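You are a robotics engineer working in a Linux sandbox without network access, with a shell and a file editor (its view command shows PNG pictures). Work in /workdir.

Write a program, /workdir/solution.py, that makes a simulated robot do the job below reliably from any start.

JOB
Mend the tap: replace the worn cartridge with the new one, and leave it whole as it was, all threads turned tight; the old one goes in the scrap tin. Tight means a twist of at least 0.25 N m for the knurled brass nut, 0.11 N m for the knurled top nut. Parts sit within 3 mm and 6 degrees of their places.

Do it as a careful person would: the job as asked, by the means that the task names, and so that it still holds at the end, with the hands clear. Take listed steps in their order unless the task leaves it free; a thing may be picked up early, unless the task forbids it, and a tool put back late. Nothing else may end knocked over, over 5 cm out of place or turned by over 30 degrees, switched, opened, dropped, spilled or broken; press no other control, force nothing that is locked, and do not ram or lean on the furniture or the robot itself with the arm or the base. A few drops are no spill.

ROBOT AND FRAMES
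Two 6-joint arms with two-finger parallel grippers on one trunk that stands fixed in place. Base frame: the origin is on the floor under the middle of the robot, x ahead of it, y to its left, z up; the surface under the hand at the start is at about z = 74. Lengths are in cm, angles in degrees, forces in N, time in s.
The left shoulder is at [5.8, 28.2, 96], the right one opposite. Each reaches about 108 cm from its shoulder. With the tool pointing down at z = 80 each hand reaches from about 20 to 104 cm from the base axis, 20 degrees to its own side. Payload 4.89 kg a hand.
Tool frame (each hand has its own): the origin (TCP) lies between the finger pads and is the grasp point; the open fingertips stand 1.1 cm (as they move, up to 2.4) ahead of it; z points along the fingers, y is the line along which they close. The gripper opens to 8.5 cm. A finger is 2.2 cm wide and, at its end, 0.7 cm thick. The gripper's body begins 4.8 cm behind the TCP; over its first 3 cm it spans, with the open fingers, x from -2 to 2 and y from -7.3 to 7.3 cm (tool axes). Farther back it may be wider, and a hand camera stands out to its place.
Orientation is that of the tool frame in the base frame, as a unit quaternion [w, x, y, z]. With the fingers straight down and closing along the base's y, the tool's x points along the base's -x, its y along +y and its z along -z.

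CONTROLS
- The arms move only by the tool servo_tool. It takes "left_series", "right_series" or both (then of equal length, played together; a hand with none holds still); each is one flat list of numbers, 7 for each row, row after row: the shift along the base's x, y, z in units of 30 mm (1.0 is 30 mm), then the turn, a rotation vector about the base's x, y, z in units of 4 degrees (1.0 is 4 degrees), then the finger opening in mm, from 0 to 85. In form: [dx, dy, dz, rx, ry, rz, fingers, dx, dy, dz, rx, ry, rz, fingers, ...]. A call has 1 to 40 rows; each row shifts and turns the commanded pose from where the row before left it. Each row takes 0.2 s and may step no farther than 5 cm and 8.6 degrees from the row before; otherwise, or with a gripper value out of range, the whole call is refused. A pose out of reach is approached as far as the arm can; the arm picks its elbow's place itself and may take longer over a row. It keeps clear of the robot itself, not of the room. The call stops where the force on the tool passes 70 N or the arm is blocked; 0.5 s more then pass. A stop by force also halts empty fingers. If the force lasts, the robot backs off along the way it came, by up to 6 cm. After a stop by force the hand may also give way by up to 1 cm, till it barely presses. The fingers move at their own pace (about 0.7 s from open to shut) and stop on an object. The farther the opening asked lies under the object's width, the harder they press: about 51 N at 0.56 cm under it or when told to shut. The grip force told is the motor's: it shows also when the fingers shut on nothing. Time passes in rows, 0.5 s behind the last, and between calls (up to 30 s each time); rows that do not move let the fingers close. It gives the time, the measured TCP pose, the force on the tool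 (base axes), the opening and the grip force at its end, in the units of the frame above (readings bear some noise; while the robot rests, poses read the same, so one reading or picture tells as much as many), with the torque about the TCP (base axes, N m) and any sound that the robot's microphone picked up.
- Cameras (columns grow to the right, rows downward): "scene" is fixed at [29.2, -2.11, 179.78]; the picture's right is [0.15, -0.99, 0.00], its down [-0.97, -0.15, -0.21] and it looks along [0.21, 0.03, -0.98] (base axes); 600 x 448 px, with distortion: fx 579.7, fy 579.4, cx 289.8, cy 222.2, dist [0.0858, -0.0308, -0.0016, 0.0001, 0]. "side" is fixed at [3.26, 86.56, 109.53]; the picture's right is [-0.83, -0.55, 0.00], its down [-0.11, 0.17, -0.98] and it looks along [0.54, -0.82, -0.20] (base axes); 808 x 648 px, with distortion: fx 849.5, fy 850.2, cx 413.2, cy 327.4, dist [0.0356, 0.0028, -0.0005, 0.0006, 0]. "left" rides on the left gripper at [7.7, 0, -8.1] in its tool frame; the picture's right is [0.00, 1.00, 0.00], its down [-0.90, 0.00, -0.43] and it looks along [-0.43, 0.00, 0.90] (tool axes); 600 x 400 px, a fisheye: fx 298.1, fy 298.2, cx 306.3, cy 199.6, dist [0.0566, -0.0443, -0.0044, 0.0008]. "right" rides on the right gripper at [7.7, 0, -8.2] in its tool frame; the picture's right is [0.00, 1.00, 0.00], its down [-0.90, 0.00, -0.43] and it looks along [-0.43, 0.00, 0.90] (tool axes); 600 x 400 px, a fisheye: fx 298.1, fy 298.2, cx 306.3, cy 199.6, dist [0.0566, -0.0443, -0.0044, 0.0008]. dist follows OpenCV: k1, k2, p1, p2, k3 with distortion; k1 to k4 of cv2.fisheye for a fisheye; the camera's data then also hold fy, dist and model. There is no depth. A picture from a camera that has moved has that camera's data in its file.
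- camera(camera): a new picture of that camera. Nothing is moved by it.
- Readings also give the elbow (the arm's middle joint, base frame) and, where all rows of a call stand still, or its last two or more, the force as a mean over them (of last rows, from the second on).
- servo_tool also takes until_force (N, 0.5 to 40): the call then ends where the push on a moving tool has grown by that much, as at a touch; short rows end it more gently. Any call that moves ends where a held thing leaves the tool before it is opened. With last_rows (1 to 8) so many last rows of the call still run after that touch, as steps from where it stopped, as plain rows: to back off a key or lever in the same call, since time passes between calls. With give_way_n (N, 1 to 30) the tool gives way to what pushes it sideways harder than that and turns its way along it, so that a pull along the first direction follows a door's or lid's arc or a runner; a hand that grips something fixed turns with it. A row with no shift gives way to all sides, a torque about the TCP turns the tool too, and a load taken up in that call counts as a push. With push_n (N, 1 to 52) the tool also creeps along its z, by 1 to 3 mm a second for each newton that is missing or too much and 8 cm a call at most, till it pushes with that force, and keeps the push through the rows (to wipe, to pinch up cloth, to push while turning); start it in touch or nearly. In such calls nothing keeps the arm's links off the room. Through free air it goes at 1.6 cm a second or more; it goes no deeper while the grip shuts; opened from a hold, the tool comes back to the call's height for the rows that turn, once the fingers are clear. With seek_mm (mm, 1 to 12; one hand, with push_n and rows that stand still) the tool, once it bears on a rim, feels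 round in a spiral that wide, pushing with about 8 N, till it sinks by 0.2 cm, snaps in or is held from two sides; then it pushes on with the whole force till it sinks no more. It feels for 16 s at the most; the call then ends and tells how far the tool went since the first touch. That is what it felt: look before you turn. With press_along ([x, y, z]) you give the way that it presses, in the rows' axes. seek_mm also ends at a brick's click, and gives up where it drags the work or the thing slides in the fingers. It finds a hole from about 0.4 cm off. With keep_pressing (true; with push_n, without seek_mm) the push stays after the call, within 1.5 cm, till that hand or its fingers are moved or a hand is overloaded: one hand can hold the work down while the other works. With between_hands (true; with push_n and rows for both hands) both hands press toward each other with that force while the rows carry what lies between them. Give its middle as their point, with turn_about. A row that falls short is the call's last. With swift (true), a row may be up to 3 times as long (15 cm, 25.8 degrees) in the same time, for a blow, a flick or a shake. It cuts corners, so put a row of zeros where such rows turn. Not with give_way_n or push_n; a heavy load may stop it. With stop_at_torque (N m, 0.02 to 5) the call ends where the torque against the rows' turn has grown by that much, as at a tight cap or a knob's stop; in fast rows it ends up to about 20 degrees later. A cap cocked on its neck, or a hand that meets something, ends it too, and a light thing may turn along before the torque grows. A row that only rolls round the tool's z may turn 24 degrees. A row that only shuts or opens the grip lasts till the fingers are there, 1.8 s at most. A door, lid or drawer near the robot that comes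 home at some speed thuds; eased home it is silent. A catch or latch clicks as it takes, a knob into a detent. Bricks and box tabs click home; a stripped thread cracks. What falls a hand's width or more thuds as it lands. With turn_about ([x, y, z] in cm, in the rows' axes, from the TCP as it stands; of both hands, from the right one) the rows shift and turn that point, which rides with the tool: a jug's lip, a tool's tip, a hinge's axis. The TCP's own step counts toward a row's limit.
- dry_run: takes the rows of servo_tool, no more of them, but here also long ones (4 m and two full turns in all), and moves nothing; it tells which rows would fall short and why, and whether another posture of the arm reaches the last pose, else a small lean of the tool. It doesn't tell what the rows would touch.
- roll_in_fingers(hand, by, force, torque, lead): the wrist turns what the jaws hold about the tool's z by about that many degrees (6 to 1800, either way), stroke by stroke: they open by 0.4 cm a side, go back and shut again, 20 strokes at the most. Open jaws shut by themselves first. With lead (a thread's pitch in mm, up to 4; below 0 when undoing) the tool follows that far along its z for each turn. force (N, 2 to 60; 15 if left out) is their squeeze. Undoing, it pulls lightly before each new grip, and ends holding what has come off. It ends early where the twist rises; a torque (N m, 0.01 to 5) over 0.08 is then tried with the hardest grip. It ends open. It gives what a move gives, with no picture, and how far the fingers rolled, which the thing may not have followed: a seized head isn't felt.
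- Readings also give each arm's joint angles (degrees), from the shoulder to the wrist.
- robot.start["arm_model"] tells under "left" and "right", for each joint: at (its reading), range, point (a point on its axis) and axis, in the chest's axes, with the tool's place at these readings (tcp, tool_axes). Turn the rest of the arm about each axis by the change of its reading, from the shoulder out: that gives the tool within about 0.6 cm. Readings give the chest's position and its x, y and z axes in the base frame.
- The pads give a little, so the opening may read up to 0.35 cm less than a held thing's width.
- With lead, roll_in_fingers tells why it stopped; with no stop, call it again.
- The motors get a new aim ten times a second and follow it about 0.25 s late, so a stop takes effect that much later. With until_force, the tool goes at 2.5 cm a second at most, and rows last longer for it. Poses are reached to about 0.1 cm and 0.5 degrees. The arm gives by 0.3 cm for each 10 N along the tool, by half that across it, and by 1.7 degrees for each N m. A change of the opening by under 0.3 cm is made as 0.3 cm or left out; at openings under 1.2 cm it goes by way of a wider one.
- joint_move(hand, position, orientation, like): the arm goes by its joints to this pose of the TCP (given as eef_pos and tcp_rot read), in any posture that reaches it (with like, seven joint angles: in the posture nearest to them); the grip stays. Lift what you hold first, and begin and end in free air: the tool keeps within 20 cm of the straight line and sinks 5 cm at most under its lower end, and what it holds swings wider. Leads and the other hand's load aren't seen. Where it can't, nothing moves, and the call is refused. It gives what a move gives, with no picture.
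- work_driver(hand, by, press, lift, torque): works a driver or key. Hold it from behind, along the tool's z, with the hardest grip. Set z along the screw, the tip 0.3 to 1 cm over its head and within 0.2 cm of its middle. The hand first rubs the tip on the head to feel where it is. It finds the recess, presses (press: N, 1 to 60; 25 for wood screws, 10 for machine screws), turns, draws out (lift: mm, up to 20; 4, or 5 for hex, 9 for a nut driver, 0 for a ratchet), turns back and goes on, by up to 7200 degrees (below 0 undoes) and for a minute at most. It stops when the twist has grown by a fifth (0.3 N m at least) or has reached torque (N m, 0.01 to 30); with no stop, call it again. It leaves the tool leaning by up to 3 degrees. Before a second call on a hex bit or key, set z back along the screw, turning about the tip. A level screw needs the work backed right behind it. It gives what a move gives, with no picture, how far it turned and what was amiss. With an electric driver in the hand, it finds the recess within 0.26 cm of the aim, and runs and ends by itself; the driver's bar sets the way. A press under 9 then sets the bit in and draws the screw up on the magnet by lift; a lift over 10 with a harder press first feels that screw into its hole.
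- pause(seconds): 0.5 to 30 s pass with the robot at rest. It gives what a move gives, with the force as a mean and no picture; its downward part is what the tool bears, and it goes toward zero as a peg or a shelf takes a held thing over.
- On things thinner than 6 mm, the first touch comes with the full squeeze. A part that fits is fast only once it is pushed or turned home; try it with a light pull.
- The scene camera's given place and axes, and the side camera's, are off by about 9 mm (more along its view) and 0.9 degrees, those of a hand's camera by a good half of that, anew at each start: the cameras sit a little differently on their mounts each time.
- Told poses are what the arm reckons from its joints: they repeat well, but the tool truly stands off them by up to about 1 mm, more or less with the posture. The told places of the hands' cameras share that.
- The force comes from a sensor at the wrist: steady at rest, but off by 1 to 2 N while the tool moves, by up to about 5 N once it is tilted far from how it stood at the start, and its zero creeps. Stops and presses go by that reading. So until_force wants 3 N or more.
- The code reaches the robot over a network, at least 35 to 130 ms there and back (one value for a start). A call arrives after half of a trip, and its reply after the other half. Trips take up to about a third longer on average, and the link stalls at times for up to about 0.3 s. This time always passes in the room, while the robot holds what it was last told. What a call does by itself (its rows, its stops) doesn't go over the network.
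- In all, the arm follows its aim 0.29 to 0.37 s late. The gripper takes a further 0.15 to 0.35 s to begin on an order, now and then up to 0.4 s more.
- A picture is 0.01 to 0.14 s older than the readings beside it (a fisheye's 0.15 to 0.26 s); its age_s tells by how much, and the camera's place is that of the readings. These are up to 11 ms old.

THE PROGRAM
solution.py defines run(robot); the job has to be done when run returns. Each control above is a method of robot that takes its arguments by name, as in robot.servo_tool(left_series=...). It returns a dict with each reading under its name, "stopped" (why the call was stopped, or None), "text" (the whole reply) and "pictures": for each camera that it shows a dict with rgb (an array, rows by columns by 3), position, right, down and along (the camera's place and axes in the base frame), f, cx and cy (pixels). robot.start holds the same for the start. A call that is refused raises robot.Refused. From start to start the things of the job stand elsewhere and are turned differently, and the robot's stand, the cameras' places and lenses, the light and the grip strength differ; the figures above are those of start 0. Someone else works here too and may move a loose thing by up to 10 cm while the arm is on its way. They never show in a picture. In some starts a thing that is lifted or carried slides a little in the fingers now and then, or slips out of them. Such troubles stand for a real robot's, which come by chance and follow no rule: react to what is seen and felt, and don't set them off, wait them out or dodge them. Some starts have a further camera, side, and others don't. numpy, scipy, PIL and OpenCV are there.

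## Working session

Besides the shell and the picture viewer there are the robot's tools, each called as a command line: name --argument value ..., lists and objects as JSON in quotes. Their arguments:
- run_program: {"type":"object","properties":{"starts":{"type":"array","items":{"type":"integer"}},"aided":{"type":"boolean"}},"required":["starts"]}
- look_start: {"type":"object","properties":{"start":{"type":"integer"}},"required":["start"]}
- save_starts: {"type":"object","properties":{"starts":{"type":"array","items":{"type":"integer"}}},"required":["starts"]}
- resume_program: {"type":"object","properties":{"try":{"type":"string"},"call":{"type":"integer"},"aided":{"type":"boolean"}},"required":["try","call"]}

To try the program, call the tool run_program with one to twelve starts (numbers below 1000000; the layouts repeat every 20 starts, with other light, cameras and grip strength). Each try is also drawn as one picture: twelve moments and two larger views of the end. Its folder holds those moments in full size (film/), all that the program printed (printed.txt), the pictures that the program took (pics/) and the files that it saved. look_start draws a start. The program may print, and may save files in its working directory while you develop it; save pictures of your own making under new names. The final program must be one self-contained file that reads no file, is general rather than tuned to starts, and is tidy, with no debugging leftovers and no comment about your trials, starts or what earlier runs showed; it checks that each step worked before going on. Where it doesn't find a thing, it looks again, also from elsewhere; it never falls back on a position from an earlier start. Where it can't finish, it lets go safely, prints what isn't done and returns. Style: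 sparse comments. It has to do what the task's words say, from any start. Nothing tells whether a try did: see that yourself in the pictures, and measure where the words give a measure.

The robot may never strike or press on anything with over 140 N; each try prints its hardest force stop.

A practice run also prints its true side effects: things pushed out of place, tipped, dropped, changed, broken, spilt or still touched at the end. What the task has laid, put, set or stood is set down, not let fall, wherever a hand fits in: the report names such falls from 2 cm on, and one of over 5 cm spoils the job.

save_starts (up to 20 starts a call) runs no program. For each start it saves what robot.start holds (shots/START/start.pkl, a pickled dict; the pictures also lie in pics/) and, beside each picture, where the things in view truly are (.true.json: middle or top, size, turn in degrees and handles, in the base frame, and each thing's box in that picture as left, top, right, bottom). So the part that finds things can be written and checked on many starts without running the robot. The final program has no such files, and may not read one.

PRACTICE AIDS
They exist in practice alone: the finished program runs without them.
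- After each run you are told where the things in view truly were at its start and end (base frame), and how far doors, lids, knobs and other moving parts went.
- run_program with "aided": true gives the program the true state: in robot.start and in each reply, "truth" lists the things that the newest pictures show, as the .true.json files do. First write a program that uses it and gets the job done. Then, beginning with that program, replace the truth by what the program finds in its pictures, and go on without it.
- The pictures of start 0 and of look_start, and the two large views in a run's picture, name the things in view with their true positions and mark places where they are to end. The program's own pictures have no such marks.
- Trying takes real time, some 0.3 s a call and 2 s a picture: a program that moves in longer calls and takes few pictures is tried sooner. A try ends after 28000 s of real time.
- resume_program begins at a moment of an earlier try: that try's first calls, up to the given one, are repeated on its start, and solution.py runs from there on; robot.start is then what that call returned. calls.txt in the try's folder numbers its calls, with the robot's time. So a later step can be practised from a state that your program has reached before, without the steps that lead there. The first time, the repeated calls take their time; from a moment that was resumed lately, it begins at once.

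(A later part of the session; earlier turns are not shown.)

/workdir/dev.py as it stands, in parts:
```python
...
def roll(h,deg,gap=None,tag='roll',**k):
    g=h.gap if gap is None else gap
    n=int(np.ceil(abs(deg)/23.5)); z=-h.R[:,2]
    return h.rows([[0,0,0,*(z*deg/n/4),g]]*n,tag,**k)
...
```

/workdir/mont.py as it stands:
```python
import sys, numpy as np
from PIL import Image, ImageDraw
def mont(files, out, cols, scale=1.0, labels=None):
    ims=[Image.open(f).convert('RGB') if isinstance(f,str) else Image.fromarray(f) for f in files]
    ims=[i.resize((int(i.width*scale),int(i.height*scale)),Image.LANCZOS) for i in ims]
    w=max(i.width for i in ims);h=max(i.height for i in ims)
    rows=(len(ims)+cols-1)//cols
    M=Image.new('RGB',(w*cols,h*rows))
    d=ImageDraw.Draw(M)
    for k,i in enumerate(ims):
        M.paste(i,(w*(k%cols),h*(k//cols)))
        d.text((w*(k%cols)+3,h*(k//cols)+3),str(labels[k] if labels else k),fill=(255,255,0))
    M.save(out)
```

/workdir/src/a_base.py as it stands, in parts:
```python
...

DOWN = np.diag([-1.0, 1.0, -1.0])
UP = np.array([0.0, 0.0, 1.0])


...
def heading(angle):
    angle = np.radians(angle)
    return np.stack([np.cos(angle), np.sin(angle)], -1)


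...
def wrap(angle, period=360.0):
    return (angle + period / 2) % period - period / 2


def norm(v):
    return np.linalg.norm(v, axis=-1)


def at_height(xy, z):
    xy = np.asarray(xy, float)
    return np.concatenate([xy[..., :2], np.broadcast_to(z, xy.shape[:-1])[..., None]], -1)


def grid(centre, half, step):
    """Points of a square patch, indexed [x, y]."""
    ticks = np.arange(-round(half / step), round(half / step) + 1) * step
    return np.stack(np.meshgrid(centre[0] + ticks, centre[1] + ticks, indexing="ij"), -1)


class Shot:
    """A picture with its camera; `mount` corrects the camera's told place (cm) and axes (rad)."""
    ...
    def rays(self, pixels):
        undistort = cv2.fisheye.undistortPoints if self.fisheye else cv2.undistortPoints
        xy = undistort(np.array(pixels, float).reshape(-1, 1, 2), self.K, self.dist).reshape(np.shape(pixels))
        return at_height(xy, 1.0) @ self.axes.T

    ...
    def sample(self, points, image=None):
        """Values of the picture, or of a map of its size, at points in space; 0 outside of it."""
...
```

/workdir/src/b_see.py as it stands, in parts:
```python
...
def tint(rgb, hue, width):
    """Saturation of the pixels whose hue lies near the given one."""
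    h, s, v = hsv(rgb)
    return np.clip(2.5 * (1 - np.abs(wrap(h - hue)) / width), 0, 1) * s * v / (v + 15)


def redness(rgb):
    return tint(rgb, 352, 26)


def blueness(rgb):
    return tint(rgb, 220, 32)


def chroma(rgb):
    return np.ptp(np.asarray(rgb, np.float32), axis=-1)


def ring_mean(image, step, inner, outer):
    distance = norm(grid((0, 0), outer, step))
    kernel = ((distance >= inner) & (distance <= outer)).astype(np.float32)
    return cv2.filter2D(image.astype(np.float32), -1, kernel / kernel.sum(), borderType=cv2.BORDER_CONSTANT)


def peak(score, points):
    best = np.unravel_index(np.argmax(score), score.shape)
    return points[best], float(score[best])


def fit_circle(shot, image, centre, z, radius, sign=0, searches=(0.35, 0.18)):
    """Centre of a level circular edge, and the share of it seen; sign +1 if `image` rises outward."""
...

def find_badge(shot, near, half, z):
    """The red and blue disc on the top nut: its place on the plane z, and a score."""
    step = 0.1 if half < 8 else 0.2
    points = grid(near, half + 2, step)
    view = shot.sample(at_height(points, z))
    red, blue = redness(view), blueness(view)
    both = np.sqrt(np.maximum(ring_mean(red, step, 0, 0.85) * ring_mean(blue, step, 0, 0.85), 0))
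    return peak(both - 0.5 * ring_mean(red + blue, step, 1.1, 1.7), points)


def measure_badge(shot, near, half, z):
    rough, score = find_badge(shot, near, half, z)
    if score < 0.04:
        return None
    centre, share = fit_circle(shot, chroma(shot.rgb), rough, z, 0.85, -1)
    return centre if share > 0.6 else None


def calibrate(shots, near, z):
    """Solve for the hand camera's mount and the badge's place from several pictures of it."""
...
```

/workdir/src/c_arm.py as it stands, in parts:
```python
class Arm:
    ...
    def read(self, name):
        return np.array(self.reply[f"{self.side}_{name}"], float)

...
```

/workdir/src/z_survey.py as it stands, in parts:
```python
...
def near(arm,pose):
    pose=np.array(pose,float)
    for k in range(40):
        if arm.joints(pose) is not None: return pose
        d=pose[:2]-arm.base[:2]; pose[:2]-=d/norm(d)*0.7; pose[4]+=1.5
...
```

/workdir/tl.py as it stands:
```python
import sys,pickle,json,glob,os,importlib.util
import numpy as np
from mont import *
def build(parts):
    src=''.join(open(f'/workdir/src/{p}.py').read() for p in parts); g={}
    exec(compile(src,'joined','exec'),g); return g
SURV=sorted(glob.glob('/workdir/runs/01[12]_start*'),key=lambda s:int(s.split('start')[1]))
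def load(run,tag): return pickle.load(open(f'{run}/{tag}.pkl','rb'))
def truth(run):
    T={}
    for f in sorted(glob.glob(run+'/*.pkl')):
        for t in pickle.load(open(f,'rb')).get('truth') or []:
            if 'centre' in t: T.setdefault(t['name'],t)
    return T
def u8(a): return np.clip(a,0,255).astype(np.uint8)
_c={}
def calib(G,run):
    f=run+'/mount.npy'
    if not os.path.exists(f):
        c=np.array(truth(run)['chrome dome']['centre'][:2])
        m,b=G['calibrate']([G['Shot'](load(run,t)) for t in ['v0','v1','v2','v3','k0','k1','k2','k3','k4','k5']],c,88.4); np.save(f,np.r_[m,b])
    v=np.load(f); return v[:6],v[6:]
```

View /workdir/v/m1.png

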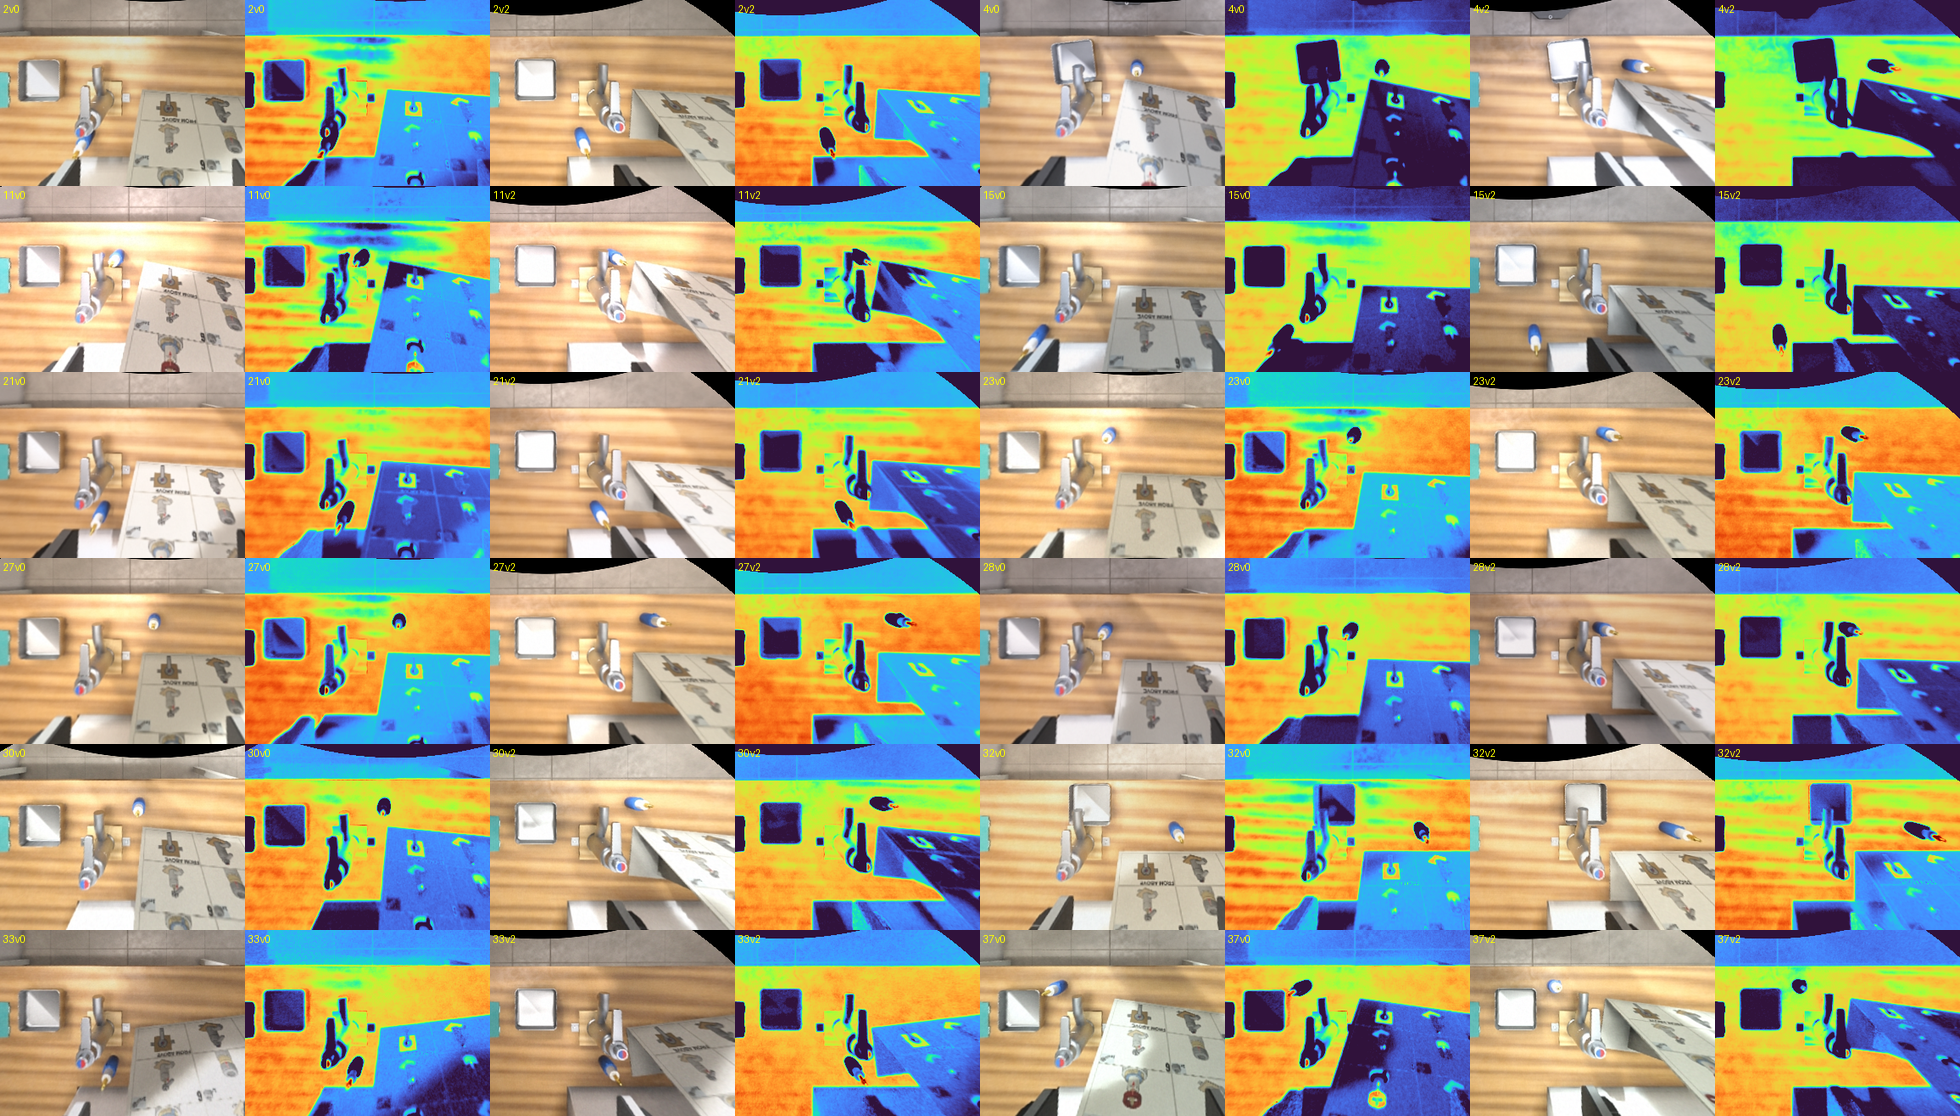

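View /workdir/v/m.png

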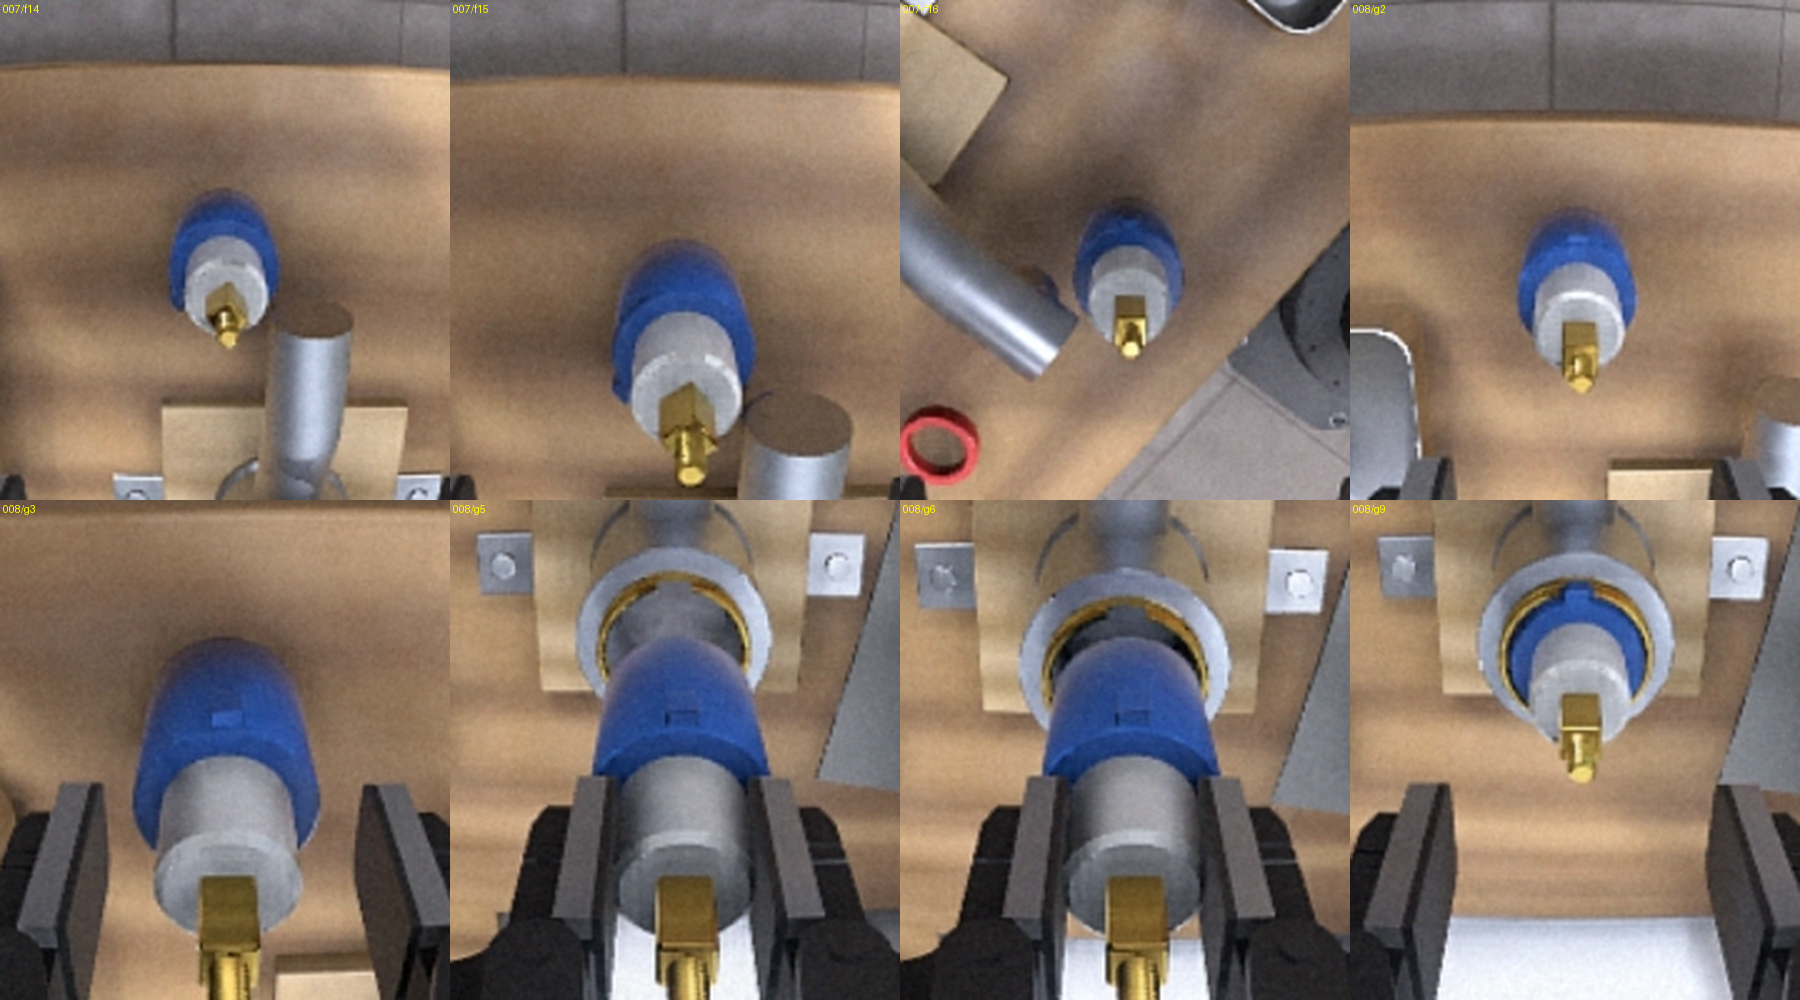

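```bash
cd /workdir; cat >> src/b_see.py <<'E'


def brassiness(rgb):
    r, g, b = np.moveaxis(np.asarray(rgb, np.float32), -1, 0)
    return np.clip((2 * g - r - b) / (r + g + b + 30) * 5, 0, 1) * (r > 0.95 * g)


def woodness(shot):
    """Per pixel: 1 on bare wood, -1 on anything else, 0 where too dark to tell."""
    rgb = cv2.GaussianBlur(shot.rgb.astype(np.float32), (0, 0), 0.8)
    warmth = (rgb[..., 0] - rgb[..., 2]) / (rgb[..., 0] + 10)
    level = np.median(warmth[warmth > 0.28]) if np.any(warmth > 0.28) else 0.5
    wood = np.clip((warmth / level - 0.58) / 0.12, -1, 1)
    wood = np.minimum(wood, 1 - 2 * np.clip(np.maximum(4 * redness(rgb), 4 * brassiness(rgb) - 2), 0, 1))
    return wood * (rgb.max(-1) > 45)


def bare_map(shots, points, z):
    """Woodness on the plane z; a place is bare if any picture shows wood there."""
    maps = np.array([shot.sample(at_height(points, z), woodness(shot)) for shot in shots])
    return np.where(maps.max(0) > 0, maps.max(0), maps.min(0))


def local(points, angle):
    return np.stack([points @ heading(angle), points @ heading(angle + 90)], -1)


def box_distance(points, half):
    beyond = np.abs(points) - half
    return norm(np.maximum(beyond, 0)) + np.minimum(beyond.max(-1), 0)


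def match_outline(image, points, distance, size, band, angles, allowed=True):
    """Place and turn of a shape (given by its signed distance) that is low inside and high outside."""
    offsets = grid((0, 0), size + band, points[1, 0, 0] - points[0, 0, 0])

    def attempt(angle):
        d = distance(local(offsets, angle))
        weight = np.tanh(d / (0.15 * band)) * np.clip(1 - np.abs(d) / band, 0, 1)
        kernel = np.where(weight > 0, weight / weight[weight > 0].sum(), -weight / weight[weight < 0].sum())
        score = cv2.filter2D(image.astype(np.float32), -1, kernel.astype(np.float32), borderType=cv2.BORDER_CONSTANT)
        centre, value = peak(np.where(allowed, score / 2, -1), points)
        return value, angle, centre

    best, spacing = max(map(attempt, angles), key=lambda m: m[0]), angles[1] - angles[0]
    for _ in range(4):
        spacing /= 2
        best = max([best, attempt(best[1] - spacing), attempt(best[1] + spacing)], key=lambda m: m[0])
    return best[2], best[1], best[0]


def find_leaflet(shots, tap):
    points = grid(tap[:2] + [0, 15], 45, 0.25)
    allowed = (np.abs(points[..., 0] - tap[0]) < 17) & (points[..., 1] > tap[1] + 22)
    return match_outline(bare_map(shots, points, tap[2]), points, lambda p: box_distance(p, (7.25, 21)), 22.5, 2.0,
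                         np.arange(-32, 33, 4.0), allowed)


def find_tin(shots, near, half):
    points = grid(near, half + 10, 0.25)
    teal = np.mean([tint(shot.sample(at_height(points, near[2] + 2.8)), 180, 35) for shot in shots], 0)
    image = np.where(teal > 0.2, 0.5, bare_map(shots, points, near[2] + 2.8))
    allowed = (np.abs(points - near[:2]).max(-1) < half) & (ring_mean(image, 0.25, 0, 4.5) < -0.3)
    return match_outline(image, points, lambda p: box_distance(p, 4.55) - 1.2, 8.2, 1.5, np.arange(-45, 45, 10.0), allowed)


def find_cartridge(shots, near, half):
    """Rough place of the blue body of the new cartridge, by the pictures that agree on it."""
    points = grid(near, half + 3, 0.2)
    views = np.array([ring_mean(blueness(shot.sample(at_height(points, near[2] + 2.0))), 0.2, 0, 1.8) for shot in shots])
    return peak(views.mean(0), points)


def fit_cartridge(shots, rough, table):
    """Place of the upright new cartridge from the outline of its blue body, and how well that fits."""
    patches = []
    for shot in shots:
        points = at_height(grid(rough, 5.5, 0.12), table + 2.2)
        seen = shot.sample(points, np.ones(shot.rgb.shape[:2])) > 0.99
        blue = np.clip(blueness(shot.sample(points)) / 0.3, 0, 1)[seen]
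        if blue.sum() > 60:
            patches.append((shot.place, (points[seen] - shot.place) / (table + 2.2 - shot.place[2]), blue))

    def covers(place, rays, centre, low, high, radius):
        offset = centre - place[:2]
        depth = np.clip(rays[:, :2] @ offset / np.maximum(norm(rays[:, :2]) ** 2, 1e-9),
                        table + low - place[2], table + high - place[2])
        return np.clip(0.5 + (radius - norm(rays[:, :2] * depth[:, None] - offset)) / 0.2, 0, 1)

    def model(centre):
        return np.concatenate([covers(p, r, centre, 0.3, 4.3, 1.75) * (1 - covers(p, r, centre, 4.3, 6.6, 1.2))
                               for p, r, _ in patches])

    if not patches:
        return rough, 0.0
    blue = np.concatenate([patch[2] for patch in patches])
    centre = least_squares(lambda c: model(c) - blue, rough[:2], diff_step=1e-3, xtol=1e-4).x
    return centre, float(np.minimum(model(centre), blue).sum() / np.maximum(model(centre), blue).sum())


def find_lug(shot, near, z):
    """Centre and lug direction of the new cartridge, seen from straight above its shoulder."""
    rgb = shot.rgb.astype(np.float32)
    blue = (rgb[..., 2] - rgb[..., 0]) / (rgb[..., 2] + rgb[..., 0] + 40)
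    centre, share = fit_circle(shot, blue, near, z, 1.75, -1)
    angles = np.arange(0, 360, 1.0)
    rim = shot.sample(at_height(centre + heading(angles)[:, None] * np.linspace(1.82, 1.98, 5)[:, None], z), blue).mean(1)
    bump = ndimage.uniform_filter1d(rim, 15, mode="wrap")
    bump -= (np.roll(bump, 20) + np.roll(bump, -20)) / 2
    top = int(bump.argmax())
    offsets = np.arange(-18, 19)
    weight = np.maximum(rim[(top + offsets) % 360] - (rim[(top + offsets) % 360].max() - bump[top] / 2) + bump[top] / 4, 0)
    others = bump[np.abs(wrap(angles - top)) > 25].max()
    if share < 0.6 or bump[top] < max(0.06, 2 * others):
        return None
    return centre, wrap(top + offsets @ weight / weight.sum())
E
cat > t1.py <<'E'
from tl import *
import time
G=build(['a_base','b_see']); globals().update(G)
np.set_printoptions(suppress=True,linewidth=200,precision=2)
ims=[];lab=[]
for run in SURV:
    m,b=calib(G,run); T=truth(run); tap=np.array([*b,74.])
    shots=[Shot(load(run,t),m) for t in ['v0','v1','v2','v3']]
    t0=time.time()
    c,a,s=find_leaflet(shots,tap); L=T['leaflet']; o='leaf %s %.1f %.2f'%(c-L['centre'][:2],a-L['yaw']-90,s)
    c,a,s=find_tin(shots,tap,30); L=T['scrap tin']; o+=' tin %s %.1f %.2f'%(c-L['centre'][:2],wrap(a-L['yaw'],90),s)
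    c,s=find_cartridge(shots,tap,40); L=T['new cartridge']; c2,s2=fit_cartridge(shots,c,74); o+=' cart %s %.2f %s %.2f'%(c-L['centre'][:2],s,c2-L['centre'][:2],s2)
    o+=' single '+' '.join('%.2f/%.2f'%(norm(c3-L['centre'][:2]),s3) for c3,s3 in [fit_cartridge([sh],c,74) for sh in shots])
    print(run[-7:],o,'%.1fs'%(time.time()-t0))
    ims.append(u8(128+127*bare_map(shots,grid(b+[0,5],45,0.25),74)[60:-60])); lab.append(run[-7:])
mont([np.dstack([i]*3) for i in ims],'v/m.png',4,1.0,lab)
E
python3 t1.py
```

```text
_start2 leaf [0.07 0.12] 0.2 0.57 tin [-0.08 -0.08] 0.0 0.99 cart [-0.58 -0.08] 0.37 [ 0.05 -0.1 ] 0.67 single 0.45/0.45 0.18/0.70 0.04/0.85 0.11/0.86 1.1s
_start4 leaf [0.01 0.04] 0.5 0.70 tin [ 0.06 -0.11] -0.1 0.85 cart [-0.04 -0.11] 0.35 [0.05 0.09] 0.71 single 0.32/0.81 0.28/0.80 0.47/0.80 0.43/0.79 1.2s
start11 leaf [ 0.17 -0.03] 0.0 0.60 tin [-0.03  0.02] 0.0 0.99 cart [-0.33 -0.08] 0.19 [ 0.   -0.05] 0.61 single 0.23/0.62 0.12/0.64 0.12/0.64 0.07/0.57 1.0s
start15 leaf [0.15 0.06] 0.0 0.58 tin [ 0.   -0.04] 0.0 0.98 cart [-0.3   0.06] 0.49 [ 0.32 -0.1 ] 0.74 single 0.39/0.61 0.40/0.84 0.34/0.81 0.34/0.82 1.4s
start21 leaf [0.32 0.01] 0.0 0.61 tin [-0.03 -0.04] 0.0 0.99 cart [-0.43 -0.04] 0.39 [0.13 0.01] 0.75 single 0.37/0.78 0.27/0.68 0.21/0.83 0.20/0.81 1.0s
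start23 leaf [0.28 0.11] -0.5 0.55 tin [-0.02  0.26] 0.0 0.98 cart [-0.22 -0.19] 0.27 [-0.04  0.09] 0.74 single 0.25/0.69 0.16/0.78 0.22/0.82 0.20/0.78 1.0s
start27 leaf [0.22 0.31] 0.5 0.56 tin [0.02 0.11] 0.0 0.97 cart [0.02 0.01] 0.25 [0.23 0.2 ] 0.69 single 0.47/0.63 0.45/0.69 0.43/0.72 0.29/0.73 1.0s
start28 leaf [0.38 0.19] 0.2 0.57 tin [ 0.08 -0.01] 0.0 0.98 cart [-0.02  0.09] 0.26 [0.04 0.14] 0.67 single 0.32/0.76 0.40/0.78 0.37/0.68 0.40/0.69 1.0s
start30 leaf [0.1  0.17] 0.2 0.62 tin [-0.1   0.02] 0.0 0.99 cart [-0.2  -0.18] 0.30 [-0.11 -0.01] 0.74 single 0.31/0.79 0.07/0.80 0.20/0.81 0.30/0.80 1.0s
start32 leaf [0.33 0.27] 0.0 0.42 tin [-0.02  0.02] 0.0 0.96 cart [-0.12 -0.28] 0.40 [0.16 0.17] 0.80 single 0.36/0.76 0.30/0.82 0.31/0.83 0.24/0.84 1.2s
start33 leaf [0.4  0.13] -0.2 0.59 tin [ 0.   -0.02] 0.0 0.99 cart [-0.1   0.08] 0.29 [0.27 0.1 ] 0.52 single 0.57/0.72 0.41/0.30 0.54/0.59 0.43/0.60 1.1s
start37 leaf [ 0.1  -0.08] 0.2 0.67 tin [ 0.   -0.08] 0.0 0.98 cart [ 0.   -0.18] 0.22 [ 0.13 -0.22] 0.71 single 0.61/0.82 0.43/0.80 0.13/0.77 0.18/0.68 1.0s
```

View /workdir/v/m.png

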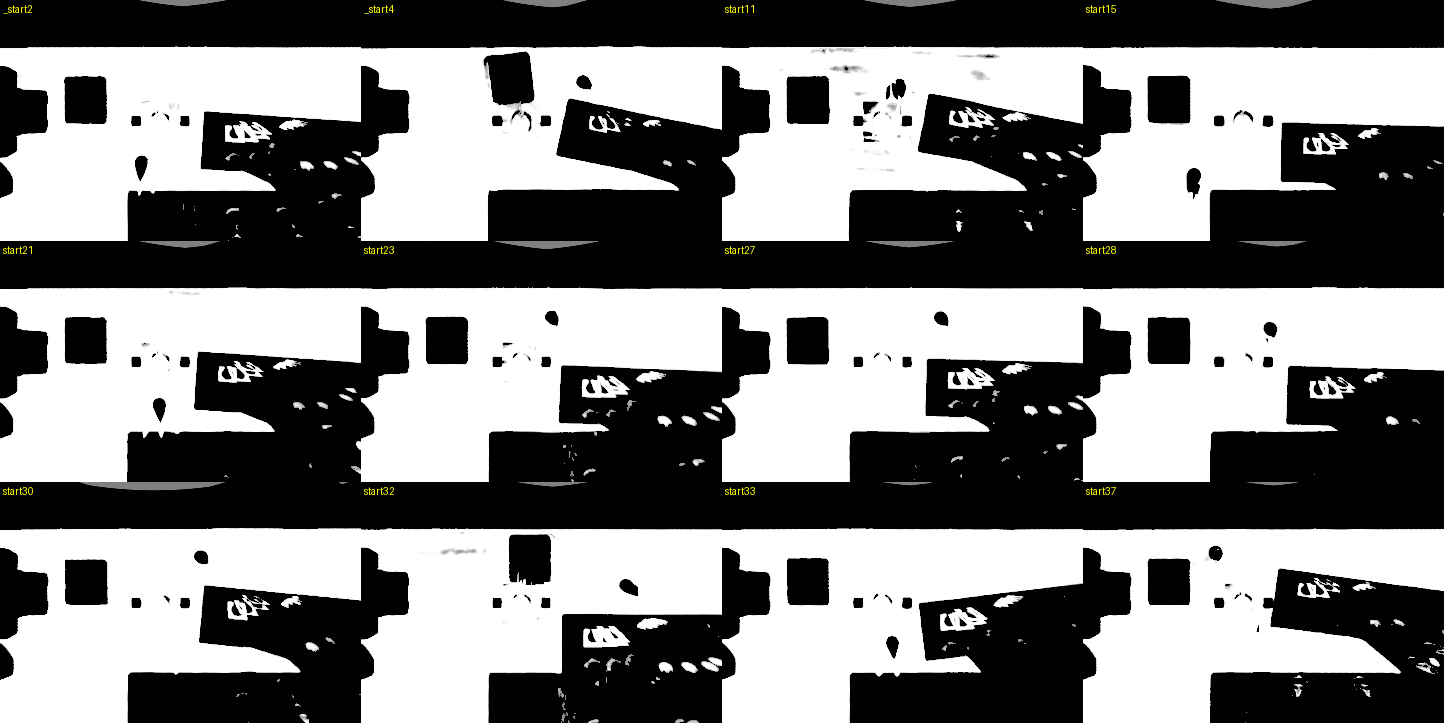

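```bash
cd /workdir; cat > t1.py <<'E'
from tl import *
G=build(['a_base','b_see']); globals().update(G)
R=lambda n: glob.glob(f'runs/{n}*')[0]
m,b=calibrate([Shot(load(R('002'),t)) for t in ['a0','a1','a2','a0','a1','a2']],np.array([58,3.]),88.4); print(m,b)
ims=[];lab=[]
def add(run,tag,c,z,half=4,step=0.02):
    v=u8(Shot(load(R(run),tag),m).sample(at_height(grid(c,half,step),z))).copy()
    n=v.shape[0]
    for k in range(-int(half),int(half)+1):
        p=int(n//2+k/step); cv2.line(v,(p,0),(p,8),(255,255,0)); cv2.line(v,(0,p),(8,p),(255,255,0)); cv2.circle(v,(p,n//2),1,(0,255,0)); cv2.circle(v,(n//2,p),1,(0,255,0))
    ims.append(v); lab.append(f'{tag} z{z}')
add('004','c8',(47.7,22),75.8,6,0.03); add('005','d2',(65.1,-18),77.05); add('006','d13',(65,-27.1),76.1); add('007','f3',(47.1,12),75)
add('007','f11',(58,3),82.9); add('007','f13',(58,3),82.9); add('007','f11',(52,3),79.8,6,0.03); add('008','g3',(44.5,-3.3),78.3)
add('008','g11',(58,3),86.2); add('008','g15',(58,3),87.66); add('010','i0',(58,3),88.1); add('010','i7',(58,3),90.1)
mont(ims,'v/m.png',4,1.0,lab)
E
python3 t1.py
```

```text
[-0.35104248 -0.01704646 -0.31904574  0.00850296  0.00754344  0.00507408] [58.03706693  2.9134321 ]
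```

View /workdir/v/m.png

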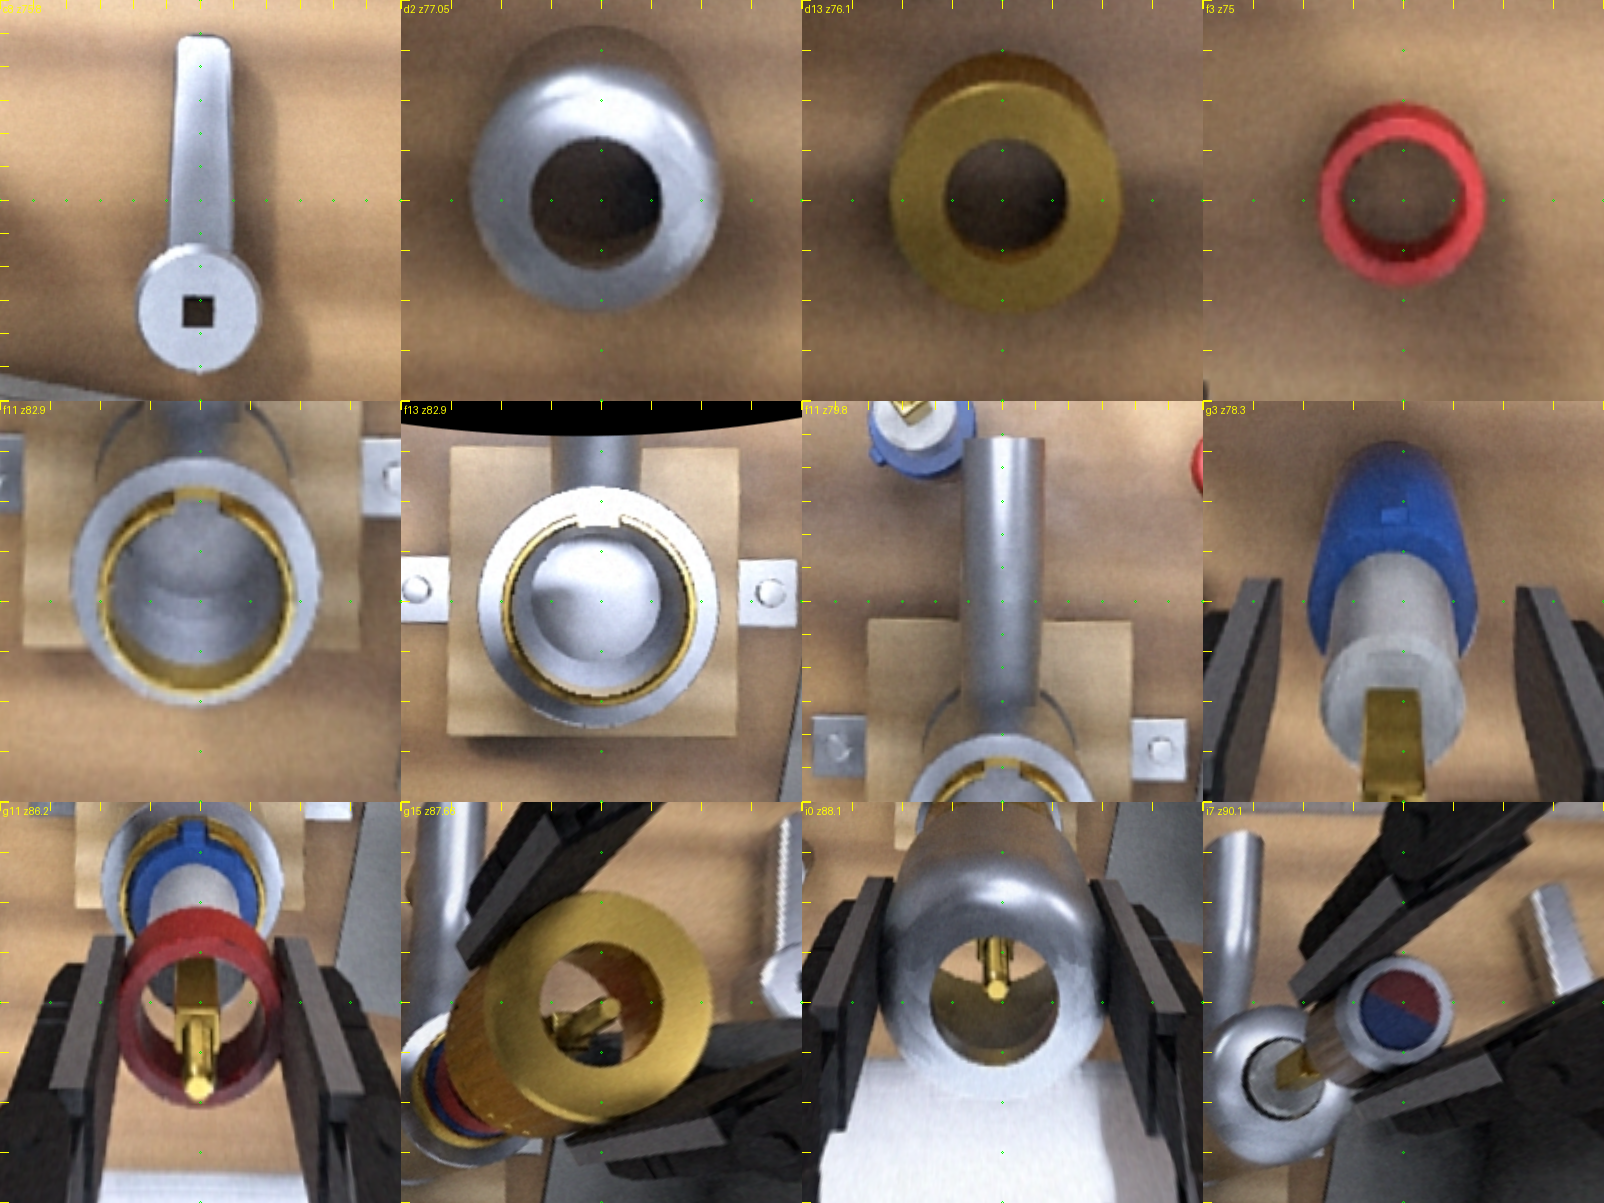

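```bash
cd /workdir; python3 - <<'E'
s=open('src/a_base.py').read()
s=s.replace('''UP = np.array([0.0, 0.0, 1.0])
''','''
# seat: underside above the table when fitted; hold: grasp point above the underside;
# eye: radius of the clearest circle on the top face; twist: torque to tighten to (N m)
Part = namedtuple("Part", "name width height seat hold eye pitch twist", defaults=(0.0, 0.0))
TOP_NUT = Part("top nut", 2.5, 1.5, 12.9, 2.55, 0.82, 0.10, 0.20)
HANDLE = Part("handle", 4.0, 1.8, 11.1, 2.45, 1.85)
DOME = Part("dome", 5.4, 3.05, 7.85, 2.65, 1.32)
BRASS_NUT = Part("brass nut", 4.75, 2.1, 8.0, 2.5, 1.25, 0.15, 0.42)
RING = Part("pressure ring", 3.3, 1.0, 8.8, 2.55, 1.27)
WORN = Part("worn cartridge", 2.4, 9.3, 4.5, 7.1, 1.75)
NEW = WORN._replace(name="new cartridge")
STACK = (TOP_NUT, HANDLE, DOME, BRASS_NUT, RING)
TAP_HEIGHT = 14.4
SHOULDER = 4.3
''').replace('DOWN = np.diag([-1.0, 1.0, -1.0])\n\n','')
open('src/a_base.py','w').write(s)
E
cat >> src/b_see.py <<'E'


def find_wall(shots, tap):
    points = grid(tap[:2] + [30, 10], 45, 0.5)
    allowed = (points[..., 0] > tap[0] + 27) & (points[..., 1] < tap[1] + 22)
    return match_outline(bare_map(shots, points, tap[2]), points, lambda p: box_distance(p, (12, 22)), 25.5, 2.0,
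                         np.arange(-4, 5, 4.0), allowed)


def handle_distance(points):
    """Signed distance to the handle's outline; its hub is at the origin, its lever along x."""
    return np.minimum(norm(points) - 1.95, box_distance(points - [4.25, 0], (4.25, 0.88)))


def spot_part(part, shots, near, half, taken=()):
    """Rough place [x, y, turn] of a small part on the table, and a score."""
    step, z = 0.15, near[2] + part.height - 0.3
    points = grid(near, half + (9 if part is HANDLE else 4), step)
    allowed = np.abs(points - near[:2]).max(-1) <= half
    for centre, radius in taken:
        allowed &= norm(points - centre[:2]) > radius
    if part in (HANDLE, DOME):
        image = np.mean([shot.sample(at_height(points, z), woodness(shot)) for shot in shots], 0)
        if part is HANDLE:
            centre, angle, score = match_outline(image, points, handle_distance, 8.6, 0.9, np.arange(0, 360, 12.0), allowed)
            return np.array([*centre, wrap(angle)]), score
        score = (ring_mean(image, step, 3.0, 3.8) - ring_mean(image, step, 1.5, 2.4)) / 2
    else:
        views = [shot.sample(at_height(points, z)) for shot in shots]
        if part is TOP_NUT:
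            score = 5 * np.mean([badge_score(view, step) for view in views], 0)
        else:
            colour = np.mean([np.minimum(2.5 * (redness if part is RING else brassiness)(view), 1) for view in views], 0)
            outer = part.width / 2
            score = ring_mean(colour, step, part.eye, outer) - ring_mean(colour, step, outer + 0.5, outer + 1.2)
            score -= 0.5 * ring_mean(colour, step, 0, 0.7)
    centre, score = peak(np.where(allowed, score, -1), points)
    return np.array([*centre, 0.0]), score


def fit_part(part, shot, rough, bottom):
    """Exact place [x, y, turn] of a level part whose underside is at the given height, or None."""
    z = bottom + part.height
    image, sign = (chroma(shot.rgb), -1) if part is TOP_NUT else (shot.rgb, 0)
    centre, share = fit_circle(shot, image, rough, z, part.eye, sign, (0.3, 0.15))
    if share < 0.55:
        return None
    if part is not HANDLE:
        return np.array([*centre, 0.0])
    angles = rough[2] + np.arange(-12, 12.1, 0.25)
    runs = np.linspace(3.0, 7.5, 16)[:, None]
    image = woodness(shot)

    def strip(offsets):
        sideways = heading(angles + 90)[:, None, None] * np.array(offsets)[:, None]
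        points = centre + (heading(angles)[:, None] * runs)[:, :, None] + sideways
        return shot.sample(at_height(points, z - 0.5), image).mean((1, 2))

    contrast = strip(np.r_[-1.6:-0.95:0.1, 1.0:1.65:0.1]) - strip(np.r_[-0.8:0.85:0.1])
    weight = np.maximum(contrast - 0.85 * contrast.max(), 0)
    return np.array([*centre, wrap(angles @ weight / weight.sum())]) if contrast.max() > 0.7 else None
E
python3 - <<'E'
s=open('/workdir/src/b_see.py').read()
old=s[s.index('def find_badge'):s.index('def measure_badge')]
new='''def badge_score(view, step):
    red, blue = redness(view), blueness(view)
    both = np.sqrt(np.maximum(ring_mean(red, step, 0, 0.85) * ring_mean(blue, step, 0, 0.85), 0))
    return both - 0.5 * ring_mean(red + blue, step, 1.1, 1.7)


def find_badge(shot, near, half, z):
    """The red and blue disc on the top nut: its place on the plane z, and a score."""
    step = 0.1 if half < 8 else 0.2
    points = grid(near, half + 2, step)
    return peak(badge_score(shot.sample(at_height(points, z)), step), points)


'''
s=s.replace(old,new).replace('rough, z, 0.85, -1)','rough, z, TOP_NUT.eye, -1)')
open('/workdir/src/b_see.py','w').write(s)
E
cat > t1.py <<'E'
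from tl import *
import time
G=build(['a_base','b_see']); globals().update(G)
np.set_printoptions(suppress=True,linewidth=200,precision=2)
R=lambda n: glob.glob(f'runs/{n}*')[0]
m,b=calibrate([Shot(load(R('002'),t)) for t in ['a0','a1','a2','a0','a1','a2']],np.array([58,3.]),88.4)
for part,run,tag,c in [(TOP_NUT,'004','c1',(64,-8)),(HANDLE,'004','c8',(51,22)),(DOME,'005','d2',(65.1,-18)),(BRASS_NUT,'006','d13',(65,-27.1)),(RING,'007','f3',(47.1,12))]:
    sh=Shot(load(R(run),tag),m); t0=time.time()
    r,s=spot_part(part,[sh],np.array([c[0]+1,c[1]-1,74]),5); f=fit_part(part,sh,r,74); t1=time.time()
    shots=[Shot(load(R('007'),t),m) for t in('f4','f11')]
    r2,s2=spot_part(part,shots,np.array([58,3,74]),34,[(b,6)])
    print(part.name,r-[*c,0],'%.2f'%s,f-[*c,0],'far',r2-[*c,0],'%.2f'%s2,'%.1f %.1f'%(t1-t0,time.time()-t1))
for run in SURV:
    m,b=calib(G,run); tap=np.array([*b,74.])
    shots=[Shot(load(run,t),m) for t in ['v0','v1','v2','v3']]
    c,a,s=find_wall(shots,tap); print(c-b-[12,22],a,'%.2f'%s,'false:',' '.join('%s %s %.2f'%(p.name[:4],r[:2]-b,s) for p in STACK for r,s in [spot_part(p,shots[1:],tap,30,[(b,6)])]))
E
python3 t1.py
```

```text
top nut [ 0.1 -0.1  0. ] 1.33 [-0.01 -0.06  0.  ] far [ 0.  -0.1  0. ] 1.36 0.0 0.2
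handle [  0.1  -0.1 178.5] 0.92 [  0.06  -0.06 178.62] far [   0.25    0.05 -180.  ] 0.77 0.2 0.5
dome [-0.05 -0.1   0.  ] 0.99 [ 0.06 -0.1   0.  ] far [-0.5   0.45  0.  ] 0.96 0.0 0.1
brass nut [0.1  0.05 0.  ] 0.94 [0.01 0.07 0.  ] far [-0.25  0.25  0.  ] 0.68 0.0 0.1
pressure ring [ 0.1 -0.1  0. ] 1.00 [-0.   -0.04  0.  ] far [0.25 0.   0.  ] 1.00 0.0 0.1
[18.  -8.5] 0.0 0.44 false: top  [9.45 0.6 ] 0.25 hand [ -6.  -29.1] 0.44 dome [10.35 -4.65] 0.68 bras [16.65 -3.9 ] 0.08 pres [8.25 6.15] 0.11
[17.5 -8.5] 0.0 0.51 false: top  [6.9 7.2] 0.18 hand [  0.75 -29.1 ] 0.43 dome [-9.6  15.15] 0.72 bras [-17.55  23.4 ] 0.06 pres [4.65 5.25] 0.10
[17.5 -8.5] 0.0 0.51 false: top  [9.15 6.6 ] 0.18 hand [  0.6 -29.1] 0.45 dome [ -2.4  -13.95] 0.49 bras [10.05 14.85] 0.20 pres [7.2  4.65] 0.10
[17.5 -8.5] 0.0 0.41 false: top  [9.45 0.75] 0.25 hand [  0.6 -29.1] 0.44 dome [ 13.5 -12.3] 0.69 bras [18.6 -9.9] 0.05 pres [4.65 4.95] 0.10
[17.5 -8.5] 0.0 0.43 false: top  [7.05 7.05] 0.19 hand [  0.6 -29.1] 0.44 dome [10.95 -0.15] 0.66 bras [16.5  1.5] 0.14 pres [6.9  6.75] 0.11
[17.5 -8. ] 0.0 0.39 false: top  [9.45 1.05] 0.23 hand [  0.6 -29.1] 0.45 dome [-10.95   7.65] 0.73 bras [ 5.4  -2.85] 0.09 pres [5.7 5.1] 0.10
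[17.5 -8.5] 0.0 0.44 false: top  [8.25 6.45] 0.25 hand [  0.6  -28.95] 0.44 dome [-10.95  14.55] 0.71 bras [-6.  -3.3] 0.14 pres [5.85 4.35] 0.10
[17.5 -8.5] 0.0 0.41 false: top  [9.6 0.6] 0.22 hand [  0.6 -29.1] 0.43 dome [-8.25  6.6 ] 0.63 bras [-6.15  9.45] 0.08 pres [7.05 6.6 ] 0.11
[17.5 -8.5] 0.0 0.50 false: top  [9.6  0.75] 0.27 hand [  0.6 -29.1] 0.44 dome [-11.4  10.2] 0.74 bras [-5.85 -2.7 ] 0.04 pres [4.95 4.95] 0.11
[17.5 -8. ] 0.0 0.33 false: top  [9.45 0.9 ] 0.23 hand [  0.45 -29.1 ] 0.44 dome [-4.05 26.7 ] 0.59 bras [ 5.4 -2.7] 0.05 pres [9.15 6.  ] 0.11
[17.5 -8.5] 0.0 0.41 false: top  [7.5  7.35] 0.21 hand [  0.6 -29.1] 0.44 dome [10.05  2.4 ] 0.59 bras [15.15  4.5 ] 0.15 pres [7.5  7.05] 0.11
[17.5 -8.5] 0.0 0.51 false: top  [7.05 6.75] 0.27 hand [  0.6 -29.1] 0.44 dome [-12.3   -6.75] 0.65 bras [-12.3  -8.4] 0.02 pres [20.25 29.25] 0.15
```

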